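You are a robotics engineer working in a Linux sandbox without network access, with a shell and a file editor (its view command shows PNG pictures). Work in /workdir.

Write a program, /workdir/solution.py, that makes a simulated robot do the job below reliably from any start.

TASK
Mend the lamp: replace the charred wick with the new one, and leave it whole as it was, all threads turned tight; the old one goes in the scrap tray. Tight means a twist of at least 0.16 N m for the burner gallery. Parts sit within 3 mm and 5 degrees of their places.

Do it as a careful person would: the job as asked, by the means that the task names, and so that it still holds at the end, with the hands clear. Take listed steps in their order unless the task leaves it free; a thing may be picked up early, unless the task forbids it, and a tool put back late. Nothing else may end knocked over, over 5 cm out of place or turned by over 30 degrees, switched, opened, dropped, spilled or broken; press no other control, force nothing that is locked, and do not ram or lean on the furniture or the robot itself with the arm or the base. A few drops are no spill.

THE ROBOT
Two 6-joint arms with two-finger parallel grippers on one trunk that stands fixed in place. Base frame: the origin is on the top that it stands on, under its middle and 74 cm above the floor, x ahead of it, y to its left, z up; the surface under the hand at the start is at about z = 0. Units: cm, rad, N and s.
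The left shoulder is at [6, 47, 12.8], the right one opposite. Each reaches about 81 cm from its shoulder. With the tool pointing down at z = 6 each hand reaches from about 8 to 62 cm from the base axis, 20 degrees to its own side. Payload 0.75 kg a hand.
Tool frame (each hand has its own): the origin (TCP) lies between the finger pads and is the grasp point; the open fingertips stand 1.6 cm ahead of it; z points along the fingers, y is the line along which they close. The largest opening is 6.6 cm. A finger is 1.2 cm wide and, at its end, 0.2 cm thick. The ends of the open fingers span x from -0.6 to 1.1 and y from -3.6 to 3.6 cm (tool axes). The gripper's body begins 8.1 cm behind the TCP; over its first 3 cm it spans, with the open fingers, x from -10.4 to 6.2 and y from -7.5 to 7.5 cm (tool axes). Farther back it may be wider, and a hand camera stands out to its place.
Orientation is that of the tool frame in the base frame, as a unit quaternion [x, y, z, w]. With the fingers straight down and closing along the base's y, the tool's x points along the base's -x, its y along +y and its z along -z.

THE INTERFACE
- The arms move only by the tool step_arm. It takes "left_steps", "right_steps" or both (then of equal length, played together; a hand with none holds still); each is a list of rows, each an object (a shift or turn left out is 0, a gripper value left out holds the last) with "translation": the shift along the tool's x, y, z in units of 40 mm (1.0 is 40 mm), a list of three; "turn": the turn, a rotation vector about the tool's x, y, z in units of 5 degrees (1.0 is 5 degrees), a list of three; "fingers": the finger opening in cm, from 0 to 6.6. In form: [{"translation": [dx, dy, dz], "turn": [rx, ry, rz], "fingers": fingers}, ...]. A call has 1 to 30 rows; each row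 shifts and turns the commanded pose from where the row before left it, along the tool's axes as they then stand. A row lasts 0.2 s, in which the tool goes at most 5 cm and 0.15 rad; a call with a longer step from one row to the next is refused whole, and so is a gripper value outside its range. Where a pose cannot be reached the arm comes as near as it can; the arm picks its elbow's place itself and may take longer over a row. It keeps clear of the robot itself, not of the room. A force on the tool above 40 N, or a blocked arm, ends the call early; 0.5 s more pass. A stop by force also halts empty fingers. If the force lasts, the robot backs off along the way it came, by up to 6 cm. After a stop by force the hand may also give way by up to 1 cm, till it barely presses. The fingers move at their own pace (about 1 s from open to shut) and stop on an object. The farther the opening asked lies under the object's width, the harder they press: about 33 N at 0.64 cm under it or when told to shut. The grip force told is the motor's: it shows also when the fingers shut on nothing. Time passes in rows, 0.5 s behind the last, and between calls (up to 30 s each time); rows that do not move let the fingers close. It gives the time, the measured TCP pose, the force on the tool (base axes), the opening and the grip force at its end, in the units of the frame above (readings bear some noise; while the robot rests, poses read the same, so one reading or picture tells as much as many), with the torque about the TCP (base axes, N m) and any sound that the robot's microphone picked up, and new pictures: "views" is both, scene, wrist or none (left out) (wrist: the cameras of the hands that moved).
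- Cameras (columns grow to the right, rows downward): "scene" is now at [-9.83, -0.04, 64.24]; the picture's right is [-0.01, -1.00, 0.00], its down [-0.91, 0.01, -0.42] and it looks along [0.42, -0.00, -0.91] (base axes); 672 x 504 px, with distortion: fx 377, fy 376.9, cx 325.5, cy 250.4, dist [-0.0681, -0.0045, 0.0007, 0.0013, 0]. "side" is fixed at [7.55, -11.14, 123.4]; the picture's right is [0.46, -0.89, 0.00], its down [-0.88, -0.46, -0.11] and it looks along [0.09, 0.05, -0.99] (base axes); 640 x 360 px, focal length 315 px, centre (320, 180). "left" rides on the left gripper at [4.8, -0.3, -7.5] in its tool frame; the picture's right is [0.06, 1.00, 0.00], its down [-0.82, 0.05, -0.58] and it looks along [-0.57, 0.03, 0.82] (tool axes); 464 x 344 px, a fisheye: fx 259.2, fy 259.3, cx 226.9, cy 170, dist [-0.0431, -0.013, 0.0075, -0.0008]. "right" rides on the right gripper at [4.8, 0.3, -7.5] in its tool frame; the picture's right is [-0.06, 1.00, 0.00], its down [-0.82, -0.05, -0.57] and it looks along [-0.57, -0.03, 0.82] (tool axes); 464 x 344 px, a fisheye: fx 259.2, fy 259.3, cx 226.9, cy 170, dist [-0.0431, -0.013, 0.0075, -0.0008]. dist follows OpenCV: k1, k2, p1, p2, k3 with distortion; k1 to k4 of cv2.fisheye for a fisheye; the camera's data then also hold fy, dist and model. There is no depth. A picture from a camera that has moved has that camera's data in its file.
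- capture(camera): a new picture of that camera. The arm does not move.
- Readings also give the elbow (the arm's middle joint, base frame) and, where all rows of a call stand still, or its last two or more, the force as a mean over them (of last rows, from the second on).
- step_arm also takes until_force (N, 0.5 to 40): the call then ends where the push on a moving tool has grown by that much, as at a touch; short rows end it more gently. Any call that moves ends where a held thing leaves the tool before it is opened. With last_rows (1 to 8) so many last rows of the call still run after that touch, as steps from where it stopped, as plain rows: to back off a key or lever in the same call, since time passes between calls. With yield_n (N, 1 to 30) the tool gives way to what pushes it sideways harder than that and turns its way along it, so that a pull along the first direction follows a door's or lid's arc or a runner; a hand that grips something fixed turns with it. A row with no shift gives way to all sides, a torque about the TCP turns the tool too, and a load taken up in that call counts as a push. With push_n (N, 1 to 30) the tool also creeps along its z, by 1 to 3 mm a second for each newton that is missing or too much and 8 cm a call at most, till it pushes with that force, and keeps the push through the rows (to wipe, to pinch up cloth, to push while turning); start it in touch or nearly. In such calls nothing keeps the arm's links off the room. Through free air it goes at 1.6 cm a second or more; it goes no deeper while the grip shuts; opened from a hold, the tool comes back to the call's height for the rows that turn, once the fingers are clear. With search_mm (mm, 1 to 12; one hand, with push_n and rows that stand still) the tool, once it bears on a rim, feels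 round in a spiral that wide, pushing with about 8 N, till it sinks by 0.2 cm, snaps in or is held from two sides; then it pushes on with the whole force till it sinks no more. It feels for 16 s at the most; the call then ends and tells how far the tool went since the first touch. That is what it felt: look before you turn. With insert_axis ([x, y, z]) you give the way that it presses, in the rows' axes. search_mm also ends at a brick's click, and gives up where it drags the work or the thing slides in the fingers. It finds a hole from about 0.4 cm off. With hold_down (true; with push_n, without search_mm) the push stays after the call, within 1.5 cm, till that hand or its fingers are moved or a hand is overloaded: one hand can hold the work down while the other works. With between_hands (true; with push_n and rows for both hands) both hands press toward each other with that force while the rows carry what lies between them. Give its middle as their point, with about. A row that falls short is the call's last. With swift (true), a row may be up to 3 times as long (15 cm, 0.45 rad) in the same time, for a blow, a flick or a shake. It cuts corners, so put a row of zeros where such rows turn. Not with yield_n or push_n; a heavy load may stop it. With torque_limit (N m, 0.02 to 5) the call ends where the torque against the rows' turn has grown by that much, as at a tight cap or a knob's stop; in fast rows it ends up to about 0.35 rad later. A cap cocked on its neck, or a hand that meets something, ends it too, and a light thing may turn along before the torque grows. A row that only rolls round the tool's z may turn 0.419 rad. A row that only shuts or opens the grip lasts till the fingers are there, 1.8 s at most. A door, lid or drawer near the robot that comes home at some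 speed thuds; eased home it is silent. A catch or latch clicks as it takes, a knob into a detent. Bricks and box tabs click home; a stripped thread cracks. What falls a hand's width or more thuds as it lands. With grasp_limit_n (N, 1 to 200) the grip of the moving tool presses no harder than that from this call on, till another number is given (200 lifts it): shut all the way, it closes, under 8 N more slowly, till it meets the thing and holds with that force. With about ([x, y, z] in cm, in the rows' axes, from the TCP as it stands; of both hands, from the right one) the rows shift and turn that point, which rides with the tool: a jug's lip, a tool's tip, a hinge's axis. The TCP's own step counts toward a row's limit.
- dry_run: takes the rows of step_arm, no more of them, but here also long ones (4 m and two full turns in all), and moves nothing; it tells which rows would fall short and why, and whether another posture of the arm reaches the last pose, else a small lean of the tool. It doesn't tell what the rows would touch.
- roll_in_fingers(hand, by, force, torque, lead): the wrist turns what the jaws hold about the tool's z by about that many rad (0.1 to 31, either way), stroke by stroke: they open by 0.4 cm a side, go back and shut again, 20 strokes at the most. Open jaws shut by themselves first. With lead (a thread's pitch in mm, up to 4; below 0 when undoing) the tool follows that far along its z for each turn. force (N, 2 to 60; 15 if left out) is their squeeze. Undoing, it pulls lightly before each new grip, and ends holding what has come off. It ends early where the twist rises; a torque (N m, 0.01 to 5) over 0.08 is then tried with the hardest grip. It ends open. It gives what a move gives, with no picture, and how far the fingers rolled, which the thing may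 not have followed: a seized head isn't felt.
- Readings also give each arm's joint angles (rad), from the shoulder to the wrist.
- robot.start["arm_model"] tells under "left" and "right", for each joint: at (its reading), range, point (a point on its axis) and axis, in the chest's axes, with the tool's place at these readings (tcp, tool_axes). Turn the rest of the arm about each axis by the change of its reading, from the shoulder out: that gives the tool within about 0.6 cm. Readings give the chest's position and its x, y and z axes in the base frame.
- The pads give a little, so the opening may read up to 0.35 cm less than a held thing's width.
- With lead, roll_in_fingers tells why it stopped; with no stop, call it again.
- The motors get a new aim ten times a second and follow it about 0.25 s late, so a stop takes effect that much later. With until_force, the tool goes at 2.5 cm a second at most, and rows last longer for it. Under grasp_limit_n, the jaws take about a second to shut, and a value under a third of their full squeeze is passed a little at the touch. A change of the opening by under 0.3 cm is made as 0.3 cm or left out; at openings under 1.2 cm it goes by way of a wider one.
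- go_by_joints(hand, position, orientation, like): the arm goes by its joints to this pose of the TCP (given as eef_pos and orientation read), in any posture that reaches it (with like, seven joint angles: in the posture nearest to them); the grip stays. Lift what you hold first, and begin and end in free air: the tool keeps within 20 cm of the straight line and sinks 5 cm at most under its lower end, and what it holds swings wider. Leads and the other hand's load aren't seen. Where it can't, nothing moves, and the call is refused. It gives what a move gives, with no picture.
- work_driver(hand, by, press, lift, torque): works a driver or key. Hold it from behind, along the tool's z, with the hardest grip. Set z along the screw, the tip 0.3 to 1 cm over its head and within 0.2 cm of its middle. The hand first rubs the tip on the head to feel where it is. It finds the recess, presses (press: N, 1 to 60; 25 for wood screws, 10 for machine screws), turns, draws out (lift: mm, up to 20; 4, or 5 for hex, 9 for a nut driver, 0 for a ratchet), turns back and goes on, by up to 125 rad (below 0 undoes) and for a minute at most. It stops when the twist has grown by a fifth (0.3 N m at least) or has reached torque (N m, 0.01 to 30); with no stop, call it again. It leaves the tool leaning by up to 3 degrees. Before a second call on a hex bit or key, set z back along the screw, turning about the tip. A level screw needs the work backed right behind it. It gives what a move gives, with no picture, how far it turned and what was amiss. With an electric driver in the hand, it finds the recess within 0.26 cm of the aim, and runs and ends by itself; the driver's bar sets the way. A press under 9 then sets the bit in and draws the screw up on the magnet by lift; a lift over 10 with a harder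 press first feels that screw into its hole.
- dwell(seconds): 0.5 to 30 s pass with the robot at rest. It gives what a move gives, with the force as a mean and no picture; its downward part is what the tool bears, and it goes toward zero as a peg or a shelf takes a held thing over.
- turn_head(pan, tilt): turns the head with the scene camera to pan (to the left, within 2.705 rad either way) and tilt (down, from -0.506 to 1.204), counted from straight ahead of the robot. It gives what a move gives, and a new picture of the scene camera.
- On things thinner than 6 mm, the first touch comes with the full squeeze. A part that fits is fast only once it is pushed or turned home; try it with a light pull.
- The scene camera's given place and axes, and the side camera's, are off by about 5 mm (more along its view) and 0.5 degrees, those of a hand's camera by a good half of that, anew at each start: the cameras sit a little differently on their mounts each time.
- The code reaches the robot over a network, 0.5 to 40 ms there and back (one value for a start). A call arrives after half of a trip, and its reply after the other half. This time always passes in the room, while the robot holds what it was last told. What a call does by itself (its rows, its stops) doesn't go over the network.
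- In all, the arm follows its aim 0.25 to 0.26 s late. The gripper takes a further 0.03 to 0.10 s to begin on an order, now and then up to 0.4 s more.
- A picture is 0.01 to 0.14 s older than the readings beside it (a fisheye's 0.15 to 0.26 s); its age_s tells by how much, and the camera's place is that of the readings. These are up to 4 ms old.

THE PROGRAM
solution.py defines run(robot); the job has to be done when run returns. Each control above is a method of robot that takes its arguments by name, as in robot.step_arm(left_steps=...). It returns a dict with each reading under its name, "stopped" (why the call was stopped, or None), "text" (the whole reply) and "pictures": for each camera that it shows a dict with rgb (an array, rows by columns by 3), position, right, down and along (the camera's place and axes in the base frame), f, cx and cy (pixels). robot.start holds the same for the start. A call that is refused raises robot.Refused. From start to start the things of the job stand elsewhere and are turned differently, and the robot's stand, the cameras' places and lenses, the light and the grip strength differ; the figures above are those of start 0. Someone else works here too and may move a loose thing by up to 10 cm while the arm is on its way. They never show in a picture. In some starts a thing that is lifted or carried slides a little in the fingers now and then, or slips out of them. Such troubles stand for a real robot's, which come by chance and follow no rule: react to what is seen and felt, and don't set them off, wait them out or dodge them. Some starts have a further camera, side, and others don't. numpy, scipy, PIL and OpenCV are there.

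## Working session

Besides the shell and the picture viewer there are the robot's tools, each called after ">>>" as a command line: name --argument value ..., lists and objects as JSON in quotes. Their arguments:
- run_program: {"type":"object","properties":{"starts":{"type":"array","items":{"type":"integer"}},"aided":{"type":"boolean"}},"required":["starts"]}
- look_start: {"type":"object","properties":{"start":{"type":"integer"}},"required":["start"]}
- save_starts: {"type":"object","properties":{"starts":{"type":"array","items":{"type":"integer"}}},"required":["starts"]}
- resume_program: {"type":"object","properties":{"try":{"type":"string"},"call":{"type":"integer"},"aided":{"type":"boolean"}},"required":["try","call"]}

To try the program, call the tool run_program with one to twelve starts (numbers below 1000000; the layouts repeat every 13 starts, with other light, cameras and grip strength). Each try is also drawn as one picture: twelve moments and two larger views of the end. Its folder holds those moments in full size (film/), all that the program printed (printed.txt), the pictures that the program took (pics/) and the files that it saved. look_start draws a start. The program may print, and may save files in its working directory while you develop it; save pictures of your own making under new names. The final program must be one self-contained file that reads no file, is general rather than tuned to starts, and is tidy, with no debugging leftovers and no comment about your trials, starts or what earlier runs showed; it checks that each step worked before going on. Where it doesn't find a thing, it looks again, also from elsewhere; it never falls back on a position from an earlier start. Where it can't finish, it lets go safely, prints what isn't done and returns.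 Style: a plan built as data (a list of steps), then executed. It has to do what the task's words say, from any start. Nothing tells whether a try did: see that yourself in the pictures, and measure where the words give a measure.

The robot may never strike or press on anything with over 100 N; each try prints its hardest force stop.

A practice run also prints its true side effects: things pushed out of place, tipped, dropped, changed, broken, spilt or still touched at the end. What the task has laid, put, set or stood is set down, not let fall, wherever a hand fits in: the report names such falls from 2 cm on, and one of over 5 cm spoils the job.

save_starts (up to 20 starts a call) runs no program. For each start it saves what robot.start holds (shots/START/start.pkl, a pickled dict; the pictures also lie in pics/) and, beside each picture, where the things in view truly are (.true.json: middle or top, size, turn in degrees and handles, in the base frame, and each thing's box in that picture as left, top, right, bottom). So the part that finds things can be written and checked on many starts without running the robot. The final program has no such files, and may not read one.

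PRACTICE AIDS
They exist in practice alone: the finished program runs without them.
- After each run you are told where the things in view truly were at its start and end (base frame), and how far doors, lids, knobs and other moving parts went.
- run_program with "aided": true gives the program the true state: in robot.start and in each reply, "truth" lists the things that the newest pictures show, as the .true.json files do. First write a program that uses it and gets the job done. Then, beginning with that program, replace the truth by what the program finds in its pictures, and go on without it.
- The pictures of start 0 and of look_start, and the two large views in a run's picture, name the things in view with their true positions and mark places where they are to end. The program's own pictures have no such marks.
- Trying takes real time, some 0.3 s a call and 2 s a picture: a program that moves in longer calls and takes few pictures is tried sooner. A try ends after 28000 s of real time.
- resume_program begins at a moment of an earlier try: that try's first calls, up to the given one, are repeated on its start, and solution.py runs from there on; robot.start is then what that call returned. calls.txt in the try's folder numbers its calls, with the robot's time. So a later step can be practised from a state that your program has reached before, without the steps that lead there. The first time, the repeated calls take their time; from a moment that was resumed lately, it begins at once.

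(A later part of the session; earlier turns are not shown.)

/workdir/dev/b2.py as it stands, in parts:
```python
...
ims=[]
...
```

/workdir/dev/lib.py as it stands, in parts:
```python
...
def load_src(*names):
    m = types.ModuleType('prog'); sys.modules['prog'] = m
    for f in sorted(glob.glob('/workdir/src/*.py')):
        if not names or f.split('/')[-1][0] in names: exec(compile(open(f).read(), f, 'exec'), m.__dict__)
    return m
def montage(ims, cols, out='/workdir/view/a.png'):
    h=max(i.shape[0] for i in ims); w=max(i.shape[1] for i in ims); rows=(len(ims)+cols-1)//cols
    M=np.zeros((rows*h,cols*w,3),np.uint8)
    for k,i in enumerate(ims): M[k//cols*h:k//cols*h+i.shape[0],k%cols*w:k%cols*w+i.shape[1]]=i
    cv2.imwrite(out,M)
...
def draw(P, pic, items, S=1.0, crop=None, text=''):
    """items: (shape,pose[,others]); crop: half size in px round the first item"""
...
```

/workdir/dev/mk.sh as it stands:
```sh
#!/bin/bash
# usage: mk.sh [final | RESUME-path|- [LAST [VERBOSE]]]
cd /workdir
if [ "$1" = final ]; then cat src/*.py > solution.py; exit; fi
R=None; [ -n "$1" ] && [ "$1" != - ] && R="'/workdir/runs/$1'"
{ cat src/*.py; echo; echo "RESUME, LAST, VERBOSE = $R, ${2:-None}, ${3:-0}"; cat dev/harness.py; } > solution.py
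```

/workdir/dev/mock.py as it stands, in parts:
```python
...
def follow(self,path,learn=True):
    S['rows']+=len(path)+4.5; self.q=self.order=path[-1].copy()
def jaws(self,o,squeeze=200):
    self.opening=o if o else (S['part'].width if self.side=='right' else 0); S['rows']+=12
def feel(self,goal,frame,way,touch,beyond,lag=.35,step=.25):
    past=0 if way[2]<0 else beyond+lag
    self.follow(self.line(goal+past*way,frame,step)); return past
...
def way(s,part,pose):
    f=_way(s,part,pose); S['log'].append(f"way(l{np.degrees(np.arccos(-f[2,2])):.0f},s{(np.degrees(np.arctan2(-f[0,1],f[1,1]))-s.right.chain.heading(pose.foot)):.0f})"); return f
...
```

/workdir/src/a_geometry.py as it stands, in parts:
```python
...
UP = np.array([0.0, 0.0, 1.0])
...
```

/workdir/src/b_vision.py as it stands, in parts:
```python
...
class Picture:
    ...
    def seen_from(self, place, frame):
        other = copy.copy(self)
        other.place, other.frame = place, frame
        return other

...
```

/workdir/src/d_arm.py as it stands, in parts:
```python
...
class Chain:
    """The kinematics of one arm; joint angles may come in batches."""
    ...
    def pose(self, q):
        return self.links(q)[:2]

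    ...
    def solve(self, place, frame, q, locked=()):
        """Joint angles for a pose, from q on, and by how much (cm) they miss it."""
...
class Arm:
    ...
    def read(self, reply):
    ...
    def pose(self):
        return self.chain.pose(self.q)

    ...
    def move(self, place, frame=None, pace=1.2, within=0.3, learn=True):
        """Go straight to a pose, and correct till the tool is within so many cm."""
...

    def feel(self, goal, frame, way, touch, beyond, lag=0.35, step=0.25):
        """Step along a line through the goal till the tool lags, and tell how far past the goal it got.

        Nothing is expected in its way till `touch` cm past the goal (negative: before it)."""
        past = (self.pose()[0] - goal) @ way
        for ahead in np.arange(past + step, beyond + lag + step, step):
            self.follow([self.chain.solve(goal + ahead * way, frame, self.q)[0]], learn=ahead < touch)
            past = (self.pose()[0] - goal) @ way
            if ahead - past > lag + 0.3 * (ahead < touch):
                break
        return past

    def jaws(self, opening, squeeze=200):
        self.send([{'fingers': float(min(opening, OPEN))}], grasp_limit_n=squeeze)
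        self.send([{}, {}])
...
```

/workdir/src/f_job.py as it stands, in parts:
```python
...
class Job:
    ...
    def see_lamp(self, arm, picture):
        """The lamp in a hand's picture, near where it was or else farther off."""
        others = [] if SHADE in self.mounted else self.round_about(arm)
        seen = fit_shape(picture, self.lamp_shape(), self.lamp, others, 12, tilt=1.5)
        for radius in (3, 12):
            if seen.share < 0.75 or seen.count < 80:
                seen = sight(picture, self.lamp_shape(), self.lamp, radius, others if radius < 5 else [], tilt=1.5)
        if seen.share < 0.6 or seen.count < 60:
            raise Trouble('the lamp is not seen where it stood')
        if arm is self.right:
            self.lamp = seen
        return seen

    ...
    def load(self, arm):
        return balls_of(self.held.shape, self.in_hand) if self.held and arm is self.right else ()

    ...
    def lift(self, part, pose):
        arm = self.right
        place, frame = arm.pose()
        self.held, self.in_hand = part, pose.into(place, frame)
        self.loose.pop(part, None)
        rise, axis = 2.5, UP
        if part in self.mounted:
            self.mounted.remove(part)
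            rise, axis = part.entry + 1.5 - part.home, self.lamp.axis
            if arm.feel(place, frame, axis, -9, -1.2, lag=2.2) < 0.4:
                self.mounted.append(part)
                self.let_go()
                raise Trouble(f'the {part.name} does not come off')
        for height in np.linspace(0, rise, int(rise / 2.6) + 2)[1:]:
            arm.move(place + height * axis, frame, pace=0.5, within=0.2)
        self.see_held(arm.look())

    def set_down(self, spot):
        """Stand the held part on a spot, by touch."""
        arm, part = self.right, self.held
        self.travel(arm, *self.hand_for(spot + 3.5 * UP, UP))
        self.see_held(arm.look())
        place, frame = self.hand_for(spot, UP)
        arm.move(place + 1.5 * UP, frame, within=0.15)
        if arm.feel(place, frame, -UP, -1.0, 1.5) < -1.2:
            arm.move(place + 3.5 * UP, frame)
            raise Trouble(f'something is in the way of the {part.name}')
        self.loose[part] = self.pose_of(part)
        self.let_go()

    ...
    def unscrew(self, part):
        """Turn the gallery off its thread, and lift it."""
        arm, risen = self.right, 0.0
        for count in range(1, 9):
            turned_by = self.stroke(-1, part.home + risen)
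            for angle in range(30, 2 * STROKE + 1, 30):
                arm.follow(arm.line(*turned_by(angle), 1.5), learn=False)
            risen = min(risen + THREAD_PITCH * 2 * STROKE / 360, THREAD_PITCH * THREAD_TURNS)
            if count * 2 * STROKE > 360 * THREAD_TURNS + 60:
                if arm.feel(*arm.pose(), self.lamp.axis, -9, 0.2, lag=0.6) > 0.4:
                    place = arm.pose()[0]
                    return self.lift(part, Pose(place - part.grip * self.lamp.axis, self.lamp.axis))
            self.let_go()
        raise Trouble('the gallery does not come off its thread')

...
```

>>> resume_program --try "032_start0" --call 34 --aided true

```text
start 0: the program ran to its end; ended at 268 s after 84 calls; force stops 0; side effects: none; picture: runs/034_start0/film.png
truly, at the start (base frame, cm): lamp base middle [17.8, -1.2, 7.0], turned -109.0 degrees; new wick middle [1.2, -15.1, 1.8], turned -102.0 degrees; lamp chimney middle [17.8, -1.2, 17.9], turned -109.0 degrees; lamp shade middle [17.8, -1.2, 17.3], turned -109.0 degrees; flame spreader middle [17.8, -1.2, 13.9], turned -109.0 degrees; scrap top [10.9, -23.5, 0.4], turned -89.0 degrees; leaflet middle [38.3, -39.1, 13.3], turned -102.0 degrees; scrap tray middle [10.9, -23.5, 1.1], turned -89.0 degrees
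truly, at the end (base frame, cm): lamp base middle [17.8, -1.2, 7.0], turned -109.0 degrees; new wick middle [1.2, -15.1, 1.8], turned -102.0 degrees; lamp chimney middle [23.3, -35.4, 6.8], turned -151.0 degrees; lamp shade middle [41.2, -2.9, 4.1], turned -133.0 degrees; burner gallery middle [17.8, -1.2, 11.2], turned -109.0 degrees; flame spreader middle [17.8, -1.2, 13.9], turned -109.0 degrees; charred wick middle [17.8, -1.2, 12.2], turned -109.0 degrees; scrap top [10.9, -23.5, 0.4], turned -89.0 degrees; wooden holder middle [14.5, 20.0, 0.8], turned -121.0 degrees; leaflet middle [38.3, -39.1, 13.3], turned -102.0 degrees; scrap tray middle [10.9, -23.5, 1.1], turned -89.0 degrees
2 -0.04]
     sight1.0 #2 shade: at [40.07 -2.41  7.56] moved [-0.02 -0.03  0.02] tilt [0.76 0.18] n=186 share=0.87 | err [-0.63  0.09 -0.04] true tilt 1
     [69] right feel (-1.0, 1.5) {} past -0.65 off [1.57 0.12 0.  ] mm F [1.01 1.63 3.06] w 5.71
     right jaws (6.6,) -> 6.6 F [-1.71 -3.81 -2.42]
     sight2.0 #3 shade: at [40.61 -2.77  4.07] moved [ 0.33 -0.19 -0.69] tilt [-0.34 -0.41] n=162 share=0.88 | err [-0.59  0.13 -0.03] true tilt 0
== 4 at call 75 t=182.8 cpu=4: take the chimney off
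     [76] right travel [16.51 -2.86 29.14] z [ 0.08  0.34 -0.94] q [78.  6. 73. -4. 77.  1.] err [ 0.2  -0.14  0.44]
     fit #4 lamp: at [16.89 -0.8   6.96] moved [-0.15  0.01  0.01] tilt [ 0.32 -0.36] n=178 share=0.97 | err [-0.91  0.4  -0.04] true tilt 0
     sight0.5 #4 chimney: at [16.93 -0.84 17.91] moved [-0.02  0.02  0.  ] tilt [-0.13 -0.55] n=161 share=0.97 | err [-0.87  0.36  0.01] true tilt 0
     right jaws (0, 12) -> 4.09 F [-0.84 -1.94 -0.06]
     [92] right feel (-9, -1.2) {'lag': 2.2} past 1.24 off [-0.07 -0.56 -0.  ] mm F [-2.15 -6.95 -6.72] w 4.09
     sight1.0 #5 chimney: at [17.01 -0.93 23.83] moved [ 0.04 -0.12  0.02] tilt [-0.25 -0.44] n=180 share=0.90 | err [-0.79  0.27 -0.07] true tilt 0
     spot [ 22.39 -35.55   0.  ]
     [98] right travel [ 22.52 -35.46  15.74] z [ 0.28  0.19 -0.94] q [ 37. -45. 142.  -3.  58.   1.] err [-0.14  0.12  0.11]
     sight1.0 #6 chimney: at [ 22.3  -35.31  10.29] moved [-0.01  0.02 -0.05] tilt [-0.23 -1.17] n=127 share=0.63 | err [-1.1   0.19  0.09] true tilt 1
     [108] right feel (-1.0, 1.5) {} past -0.08 off [2.54 2.28 0.  ] mm F [ 0.9  -1.71 10.48] w 4.09
     right jaws (6.6,) -> 6.58 F [-1.71  1.86 -1.6 ]
     sight2.0 #7 chimney: at [ 22.41 -35.2    6.83] moved [-0.29  0.03  0.  ] tilt [-1.01 -0.68] n=135 share=0.78 | err [-0.89  0.2   0.03] true tilt 0
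== 5 at call 114 t=246.7 cpu=6: hold the lamp's foot
     [117] left travel [18.99 10.01  5.65] z [-0.16 -0.83 -0.53] q [ 50.   8. 139. -73. -41.  32.] err [ 0.74 -0.01 -0.23]
     fit #8 lamp: at [17.14 -1.25  6.93] moved [ 0.24 -0.45 -0.02] tilt [-0.04  1.47] n=283 share=0.66 | err [-0.66 -0.05 -0.07] true tilt 0
     sight3 #8 lamp: at [17.13 -1.26  6.93] moved [ 0.24 -0.46 -0.02] tilt [-0.07  1.49] n=276 share=0.65 | err [-0.67 -0.06 -0.07] true tilt 0
     sight12 #8 lamp: at [17.13 -1.25  6.93] moved [ 0.24 -0.46 -0.02] tilt [-0.04  1.5 ] n=291 share=0.60 | err [-0.67 -0.05 -0.07] true tilt 0
  the lamp is not seen where it stood
NOT DONE from 5
```

```bash
cd /workdir; head -12 runs/034_start0/printed.txt | cut -c1-170; cat >> dev/lib.py <<'EOF'
def log(P, run):
    d=glob.glob(f'/workdir/runs/{run:03d}_*')[0]; pics,moves=pickle.load(open(d+'/log.pkl','rb'))
    for p in pics:
        h,w=p['pic'].rgb.shape[:2]; p['pic'].hidden=np.unpackbits(p['pic'].hidden)[:h*w].reshape(h,w)>0
    return pics,moves
def shape_of(P,n,whole=False):
    return P.WHOLE_LAMP if whole else P.BASE if n=='lamp' else P.HOLDER if n=='holder' else {p.name:p.shape for p in (P.SHADE,P.CHIMNEY,P.SPREADER,P.GALLERY,P.OLD_WICK,P.NEW_WICK)}[n]
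def chain_of(P,run,side):
    s=int(glob.glob(f'/workdir/runs/{run:03d}_*')[0].split('start')[-1]); return P.Chain(pickle.load(open(f'/workdir/shots/{s if s<33 else 0}/start.pkl','rb')),side)
EOF
cat > dev/show.py <<'EOF'
from lib import *
P=load_src(); run=int(sys.argv[1]); pics,_=log(P,run); ims=[]
ids=[int(a) for a in sys.argv[2:]]; S=1.5 if len(ids)<=4 else 1.0
for i in ids:
    p=pics[i]; pic=p['pic']; last={}
    for n,whole,s,place,frame in p['fits']: last[n]=(shape_of(P,n,whole),s); pic=pic.seen_from(place,frame)
    items=[(sh,s,[o for m,o in last.items() if m!=n]) for n,(sh,s) in last.items()]
    ims.append(draw(P,pic,items,S,None,f"{i} {p['step'][:26]}"))
montage(ims,2 if len(ids)<=4 else 3)
EOF
cat > dev/mv.py <<'EOF'
from lib import *
P=load_src(); run=int(sys.argv[1]); _,moves=log(P,run); a,b=int(sys.argv[2]),int(sys.argv[3]); ch={s:chain_of(P,run,s) for s in ('left','right')}
for m in moves:
    if a<=m['call']<=b:
        c=ch[m['side']]; p=c.pose(m['q'])[0]; print(m['call'],m['side'][0],m['n'],'at',p,'lag',((p-c.pose(m['aim'])[0])*10).round(1),'ord',((p-c.pose(m['order'])[0])*10).round(0),'dq',((m['q']-m['aim'])*1e3).round(0).astype(int),'F',m['F'].round(1),'T',m['T'])
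EOF
cd dev; python mv.py 34 58 70; python mv.py 34 98 109; python show.py 34 6 7 8 3
```

```text
== 3 at call 34 t=None cpu=0: take the shade off
     [36] right travel [16.39 -3.49 27.37] z [ 0.1   0.41 -0.91] q [79.  2. 84. -4. 67.  2.] err [-0.33  0.22 -0.16]
     fit #0 lamp: at [17.05 -0.8   6.94] moved [ 0.04  0.07 -0.06] tilt [-0.24 -0.43] n=307 share=0.87 | err [-0.75  0.4  -0.06] true tilt 0
     sight0.5 #0 shade: at [17.04 -0.8  17.17] moved [ 0.04  0.08 -0.07] tilt [-0.27 -0.57] n=108 share=0.76 | err [-0.76  0.4  -0.13] true tilt 0
     right jaws (0, 20) -> 5.71 F [ 0.12 -2.42  0.04]
     [49] right feel (-9, -1.2) {'lag': 2.2} past 1.17 off [0.21 0.48 0.  ] mm F [-0.81 -5.29 -6.46] w 5.71
     sight1.0 #1 shade: at [17.05 -0.85 30.13] moved [-0.05 -0.09  0.06] tilt [-0.67 -0.54] n=172 share=0.81 | err [-0.75  0.45 -0.07] true tilt 0
     spot [40.1  -2.59  0.  ]
     [58] right travel [40.07 -2.62 12.24] z [ 0.26  0.34 -0.9 ] q [54. 26. 77. -3. 48.  1.] err [ 0.04  0.22 -0.04]
     sight1.0 #2 shade: at [40.07 -2.41  7.56] moved [-0.02 -0.03  0.02] tilt [0.76 0.18] n=186 share=0.87 | err [-0.63  0.09 -0.04] true tilt 1
     [69] right feel (-1.0, 1.5) {} past -0.65 off [1.57 0.12 0.  ] mm F [1.01 1.63 3.06] w 5.71
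     right jaws (6.6,) -> 6.6 F [-1.71 -3.81 -2.42]
58 r 32 at [40.14 -1.25 12.55] lag [ 0.5  2.1 -0.5] ord [-2.  3.  2.] dq [ -1  10 -17  10  13  -2] F [1.1 1.8 2.9] T [-0.11  0.08  0.05]
60 r 2 at [40.07 -1.34 10.77] lag [0.1 0.9 1.8] ord [-0.  1.  2.] dq [-1 -2  0  5 -4 -3] F [1.  1.8 2.7] T [-0.04  0.19 -0.12]
61 r 1 at [40.08 -1.58 10.41] lag [ 0.2 -1.5 -1.8] ord [-3. -1. -4.] dq [-1  2  0 -1  6 -3] F [-6.  -8.2 -1.5] T [ 0.06 -0.02  0.03]
62 r 1 at [40.26 -1.45 10.56] lag [ 2.  -0.2 -0.3] ord [  0.  -2. -11.] dq [-1  2 -2 -9 -3  1] F [ 3.4  3.3 -2. ] T [-0.18  0.12  0.05]
63 r 1 at [39.92 -1.52 10.21] lag [-1.4 -0.9 -3.8] ord [ -2.   1. -11.] dq [ -2   1   9  12  -5 -10] F [ 7.4 11.2 -1.9] T [-0.04 -0.03 -0.04]
64 r 1 at [40.15 -1.48 10.59] lag [ 0.9 -0.5 -0. ] ord [ -3.  -4. -17.] dq [-1  1 -3 -2  3 -5] F [-1.1 -2.3 -6. ] T [ 0.09 -0.05  0.03]
65 r 1 at [40.23 -1.54 10.36] lag [ 1.8 -1.1  0.2] ord [ 1. -1. -1.] dq [ -1  -1   2 -12  -4  10] F [3.9 3.8 1.2] T [-0.12  0.1   0.04]
66 r 1 at [40.11 -1.51 10.24] lag [ 0.6 -0.9  1.5] ord [-1. -0.  1.] dq [-1 -2 -3 -5  6  2] F [-2.7 -3.1  0.9] T [ 0.04 -0.07 -0.04]
67 r 1 at [40.15 -1.52 10.09] lag [ 1.1 -1.   2.5] ord [-1. -0.  2.] dq [-1 -2 -5 -4 10  1] F [-0.9 -0.6  2. ] T [-0.14  0.02 -0.06]
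68 r 1 at [40.18 -1.42  9.91] lag [ 1.4 -0.   3.2] ord [ 1. -0.  2.] dq [  0  -1 -10  -7  11   4] F [ 0.5 -0.1  2.3] T [-0.14  0.06  0.01]
69 r 1 at [40.19 -1.4   9.75] lag [1.6 0.2 4.1] ord [0. 1. 3.] dq [-1 -2 -9 -5  9  2] F [1.  1.6 3.1] T [-0.12  0.06 -0.01]
70 r 1 at [40.27 -1.5   9.76] lag [ 0.8 -1.   0.1] ord [-2. -2. -9.] dq [ 0  1 -2 -9  6  3] F [-3.8 -6.6 -2.6] T [0.04 0.   0.06]
98 r 50 at [ 23.42 -35.08  16.09] lag [-1.5  1.   1.2] ord [-1.  1. -0.] dq [ -5 -18   9  15 -11 -11] F [2.6 5.4 2.6] T [-0.04 -0.02 -0.09]
100 r 2 at [ 23.41 -35.08  13.93] lag [-1.   0.8 -1. ] ord [-1. -0.  0.] dq [ 1 -3  6  6 -6 -2] F [ 2.2 -1.9  3.3] T [-0.07  0.14  0.05]
101 r 1 at [ 23.52 -35.14  14.  ] lag [ 0.1  0.2 -0.3] ord [-4. -1. -6.] dq [ 1  2  0 -1 -1  3] F [-3.4 -2.6 -5.1] T [ 0.05 -0.07  0.06]
102 r 1 at [ 23.54 -35.05  13.66] lag [ 0.4  1.  -0.9] ord [-0.  1. -0.] dq [  1   1   4   1 -10   3] F [-1.2  2.5  3.4] T [-0.09  0.06 -0.1 ]
103 r 1 at [ 23.55 -35.13  13.52] lag [0.5 0.2 0.2] ord [0. 1. 1.] dq [-1  2 -2  0 -1  8] F [ 1.4 -0.4  3.2] T [ 0.02 -0.04  0.09]
104 r 1 at [ 23.45 -35.06  13.36] lag [-0.4  0.8  1.1] ord [-1.  1. -0.] dq [-2  0 -4  9  4 -7] F [1.  4.3 2.9] T [-0.12  0.07 -0.07]
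105 r 1 at [ 23.53 -35.04  13.02] lag [0.4 1.  0.2] ord [0. 1. 1.] dq [-2  0  1  5 -6 -4] F [0.2 0.3 3.2] T [-0.07  0.14 -0.02]
106 r 1 at [ 23.58 -34.98  12.75] lag [ 1.   1.5 -0. ] ord [1. 1. 0.] dq [ 0  4  0  4 -9 -2] F [0.6 0.4 3.7] T [-0.09  0.14  0.06]
107 r 1 at [ 23.52 -35.09  12.61] lag [0.5 0.4 1.1] ord [0. 1. 0.] dq [ -7   0  -4   9   1 -13] F [0.7 4.2 3.8] T [-0.2   0.13 -0.09]
108 r 1 at [ 23.71 -34.9   12.63] lag [2.4 2.2 3.8] ord [2. 2. 4.] dq [-4 -3 -7  8 -8 -4] F [ 0.9 -1.7 10.5] T [0.03 0.18 0.07]
109 r 1 at [ 23.68 -34.92  12.63] lag [-0.3 -0.2  0. ] ord [-2. -1. -4.] dq [ -7   0  -1  10   3 -12] F [-2.3  0.1 -2.8] T [ 0.   -0.12 -0.07]
```

View /workdir/view/a.png

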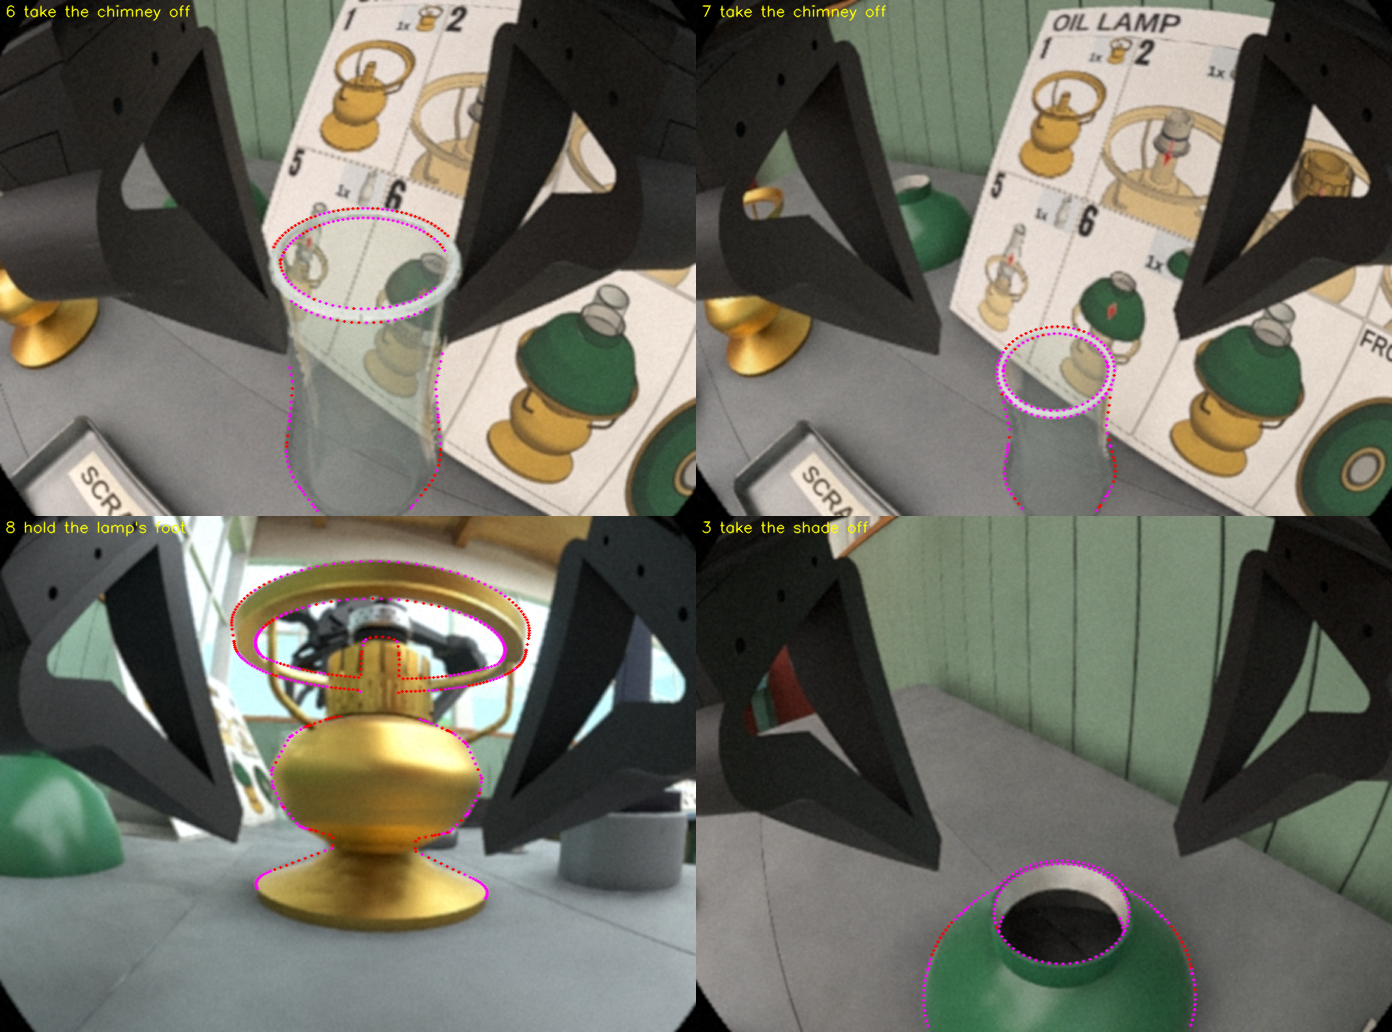

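```bash
cd /workdir; python - <<'EOF'
s=open('src/d_arm.py').read()
a=s.index('    def feel('); b=s.index('    def jaws(')
s=s[:a]+'''    def feel(self, goal, frame, way, touch, beyond, lag=0.35, step=0.25):
        """Step along a line through the goal till the tool stalls or is `beyond` it; tells how far past it got.

        Nothing is expected in its way till `touch` cm past the goal (negative: before it)."""
        ahead = past = (self.pose()[0] - goal) @ way
        while past < beyond:
            ahead += step
            self.follow([self.chain.solve(goal + ahead * way, frame, self.q)[0]], learn=ahead < touch)
            before, past = past, (self.pose()[0] - goal) @ way
            if ahead - past > lag + 0.2 * (ahead < touch) + 0.5 * (past - before > 0.35 * step):
                break
        return past

'''+s[b:]
open('src/d_arm.py','w').write(s)
s=open('src/f_job.py').read()
s=s.replace("if arm.feel(place, frame, axis, -9, -1.2, lag=2.2) < 0.4:","if arm.feel(place, frame, axis, -9, 0.7, lag=2.2) < 0.7:")
s=s.replace("arm.move(place + 1.5 * UP, frame, within=0.15)\n        if arm.feel(place, frame, -UP, -1.0, 1.5)","arm.move(place + 1.5 * UP, frame, within=0.4)\n        if arm.feel(place, frame, -UP, -1.0, 1.5)")
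s=s.replace("arm.feel(*arm.pose(), self.lamp.axis, -9, 0.2, lag=0.6) > 0.4","arm.feel(*arm.pose(), self.lamp.axis, -9, 0.5, lag=0.6) > 0.5")
s=s.replace("if seen.share < 0.75 or seen.count < 80:","if seen.share < 0.6 or seen.count < 80:").replace("if seen.share < 0.6 or seen.count < 60:","if seen.share < 0.5 or seen.count < 60:")
open('src/f_job.py','w').write(s)
s=open('dev/mock.py').read()
s=s.replace("past=0 if way[2]<0 else beyond+lag","past=0 if way[2]<0 else beyond+.1"); open('dev/mock.py','w').write(s)
EOF
dev/mk.sh 034_start0/state_5.pkl None 0
```

```text
(no output)
```

>>> resume_program --try "034_start0" --call 114 --aided true

```text
start 0: the program ran to its end; ended at 1410 s after 707 calls; force stops 0; side effects: none; picture: runs/035_start0/film.png
truly, at the start (base frame, cm): lamp base middle [17.8, -1.2, 7.0], turned -109.0 degrees; new wick middle [1.2, -15.1, 1.8], turned -102.0 degrees; lamp chimney middle [17.8, -1.2, 17.9], turned -109.0 degrees; lamp shade middle [17.8, -1.2, 17.3], turned -109.0 degrees; flame spreader middle [17.8, -1.2, 13.9], turned -109.0 degrees; scrap top [10.9, -23.5, 0.4], turned -89.0 degrees; leaflet middle [38.3, -39.1, 13.3], turned -102.0 degrees; scrap tray middle [10.9, -23.5, 1.1], turned -89.0 degrees
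truly, at the end (base frame, cm): lamp base middle [17.8, -1.6, 7.0], turned -111.0 degrees; new wick middle [17.8, -1.6, 12.2], turned -91.0 degrees; lamp chimney middle [17.8, -1.6, 17.9], turned -115.0 degrees; lamp shade middle [17.9, -1.5, 17.3], turned -114.0 degrees; burner gallery middle [17.8, -1.6, 11.2], turned -138.0 degrees; flame spreader middle [17.8, -1.6, 13.9], turned -114.0 degrees; charred wick middle [11.1, -23.1, 2.2], turned -104.0 degrees; scrap top [11.1, -23.4, 0.4], turned -89.0 degrees; leaflet middle [38.3, -39.1, 13.3], turned -102.0 degrees
6  0.04 -0.01] tilt [-0.27 -0.68] n=126 share=0.62 | err [-1.02  0.15  0.07] true tilt 1
     [700] right travel [17.12 -1.2  29.55] z [ 0.07  0.32 -0.94] q [78. 12. 64. -4. 82.  1.] err [ 0.31  0.22 -0.37]
     sight1.0 #36 chimney: at [17.41 -1.12 23.7 ] moved [0.01 0.05 0.  ] tilt [-0.04  1.3 ] n=186 share=0.91 | err [-0.79  0.28 -0.  ] true tilt 2
     fit #36 lamp: at [17.05 -1.26  6.93] moved [ 0.04  0.08 -0.08] tilt [0.1  0.44] n=132 share=0.99 | err [-0.75  0.34 -0.07] true tilt 0
     [731] right feel (-4.6000000000000005, 0.6) {} past -0.03 off [ 0.03 -0.14  0.  ] mm F [ 0.65  6.47 10.79] w 4.04
     right jaws (6.6,) -> 6.6 F [ 2.23 12.08  3.95]
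     fit #37 lamp: at [16.98 -1.3   6.97] moved [-0.07 -0.04  0.04] tilt [0.39 0.45] n=191 share=0.99 | err [-0.82  0.3  -0.03] true tilt 0
     sight1.0 #37 chimney: at [17.01 -1.3  17.92] moved [-0.05 -0.08 -0.  ] tilt [-0.14 -0.39] n=165 share=0.95 | err [-0.79  0.3   0.02] true tilt 0
  the chimney sits 1.9 mm and 1.0 degrees from its place
== 16 at call 737 t=1293.2 cpu=15: put the shade on
     [738] right travel [38.94 -4.91 14.14] z [ 0.26  0.33 -0.91] q [53. 20. 84. -3. 49.  1.] err [-0.08 -0.12 -0.22]
     sight2.0 #38 shade: at [40.1  -2.54  4.08] moved [-0.49  0.26  0.01] tilt [-0.33 -0.24] n=166 share=0.86 | err [-0.6   0.16 -0.02] true tilt 0
     right jaws (0, 20) -> 5.67 F [-2.16 -2.53  1.85]
     sight1.0 #39 shade: at [40.17 -2.47  6.51] moved [0.09 0.05 0.03] tilt [-0.25 -0.36] n=181 share=0.87 | err [-0.63  0.03  0.01] true tilt 0
     [755] right travel [17.16 -1.13 35.22] z [ 0.09  0.41 -0.91] q [78. 10. 56. -3. 86.  1.] err [ 0.06 -0.27  0.13]
     sight1.0 #40 shade: at [17.25 -1.33 30.68] moved [ 0.01  0.04 -0.02] tilt [-0.27 -0.18] n=176 share=0.83 | err [-0.75  0.47 -0.12] true tilt 0
     [813] right feel (-11.8, 0.6) {} past -0.35 off [ 1.19  0.65 -0.01] mm F [-0.29  5.26  9.72] w 5.65
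     right jaws (6.6,) -> 6.6 F [-0.67  1.98 -0.87]
     fit #41 lamp: at [17.02 -1.24  7.  ] moved [0.04 0.06 0.03] tilt [-0.16 -0.46] n=226 share=0.67 | err [-0.78  0.36  0.  ] true tilt 0
     sight1.0 #41 shade: at [17.19 -1.04 17.15] moved [ 0.2   0.29 -0.15] tilt [-0.35 -0.75] n=103 share=0.76 | err [-0.71  0.46 -0.15] true tilt 0
  the shade sits 3.6 mm and 0.3 degrees from its place
== 17 at call 819 t=1399.5 cpu=18: check the lamp and stand clear
     [821] right travel [ 30.01 -47.02  36.  ] z [ 0.34  0.   -0.94] q [  1. -31.  95.  -2.  92.   0.] err [-0.22  0.09  0.17]
ALL DONE 821
```

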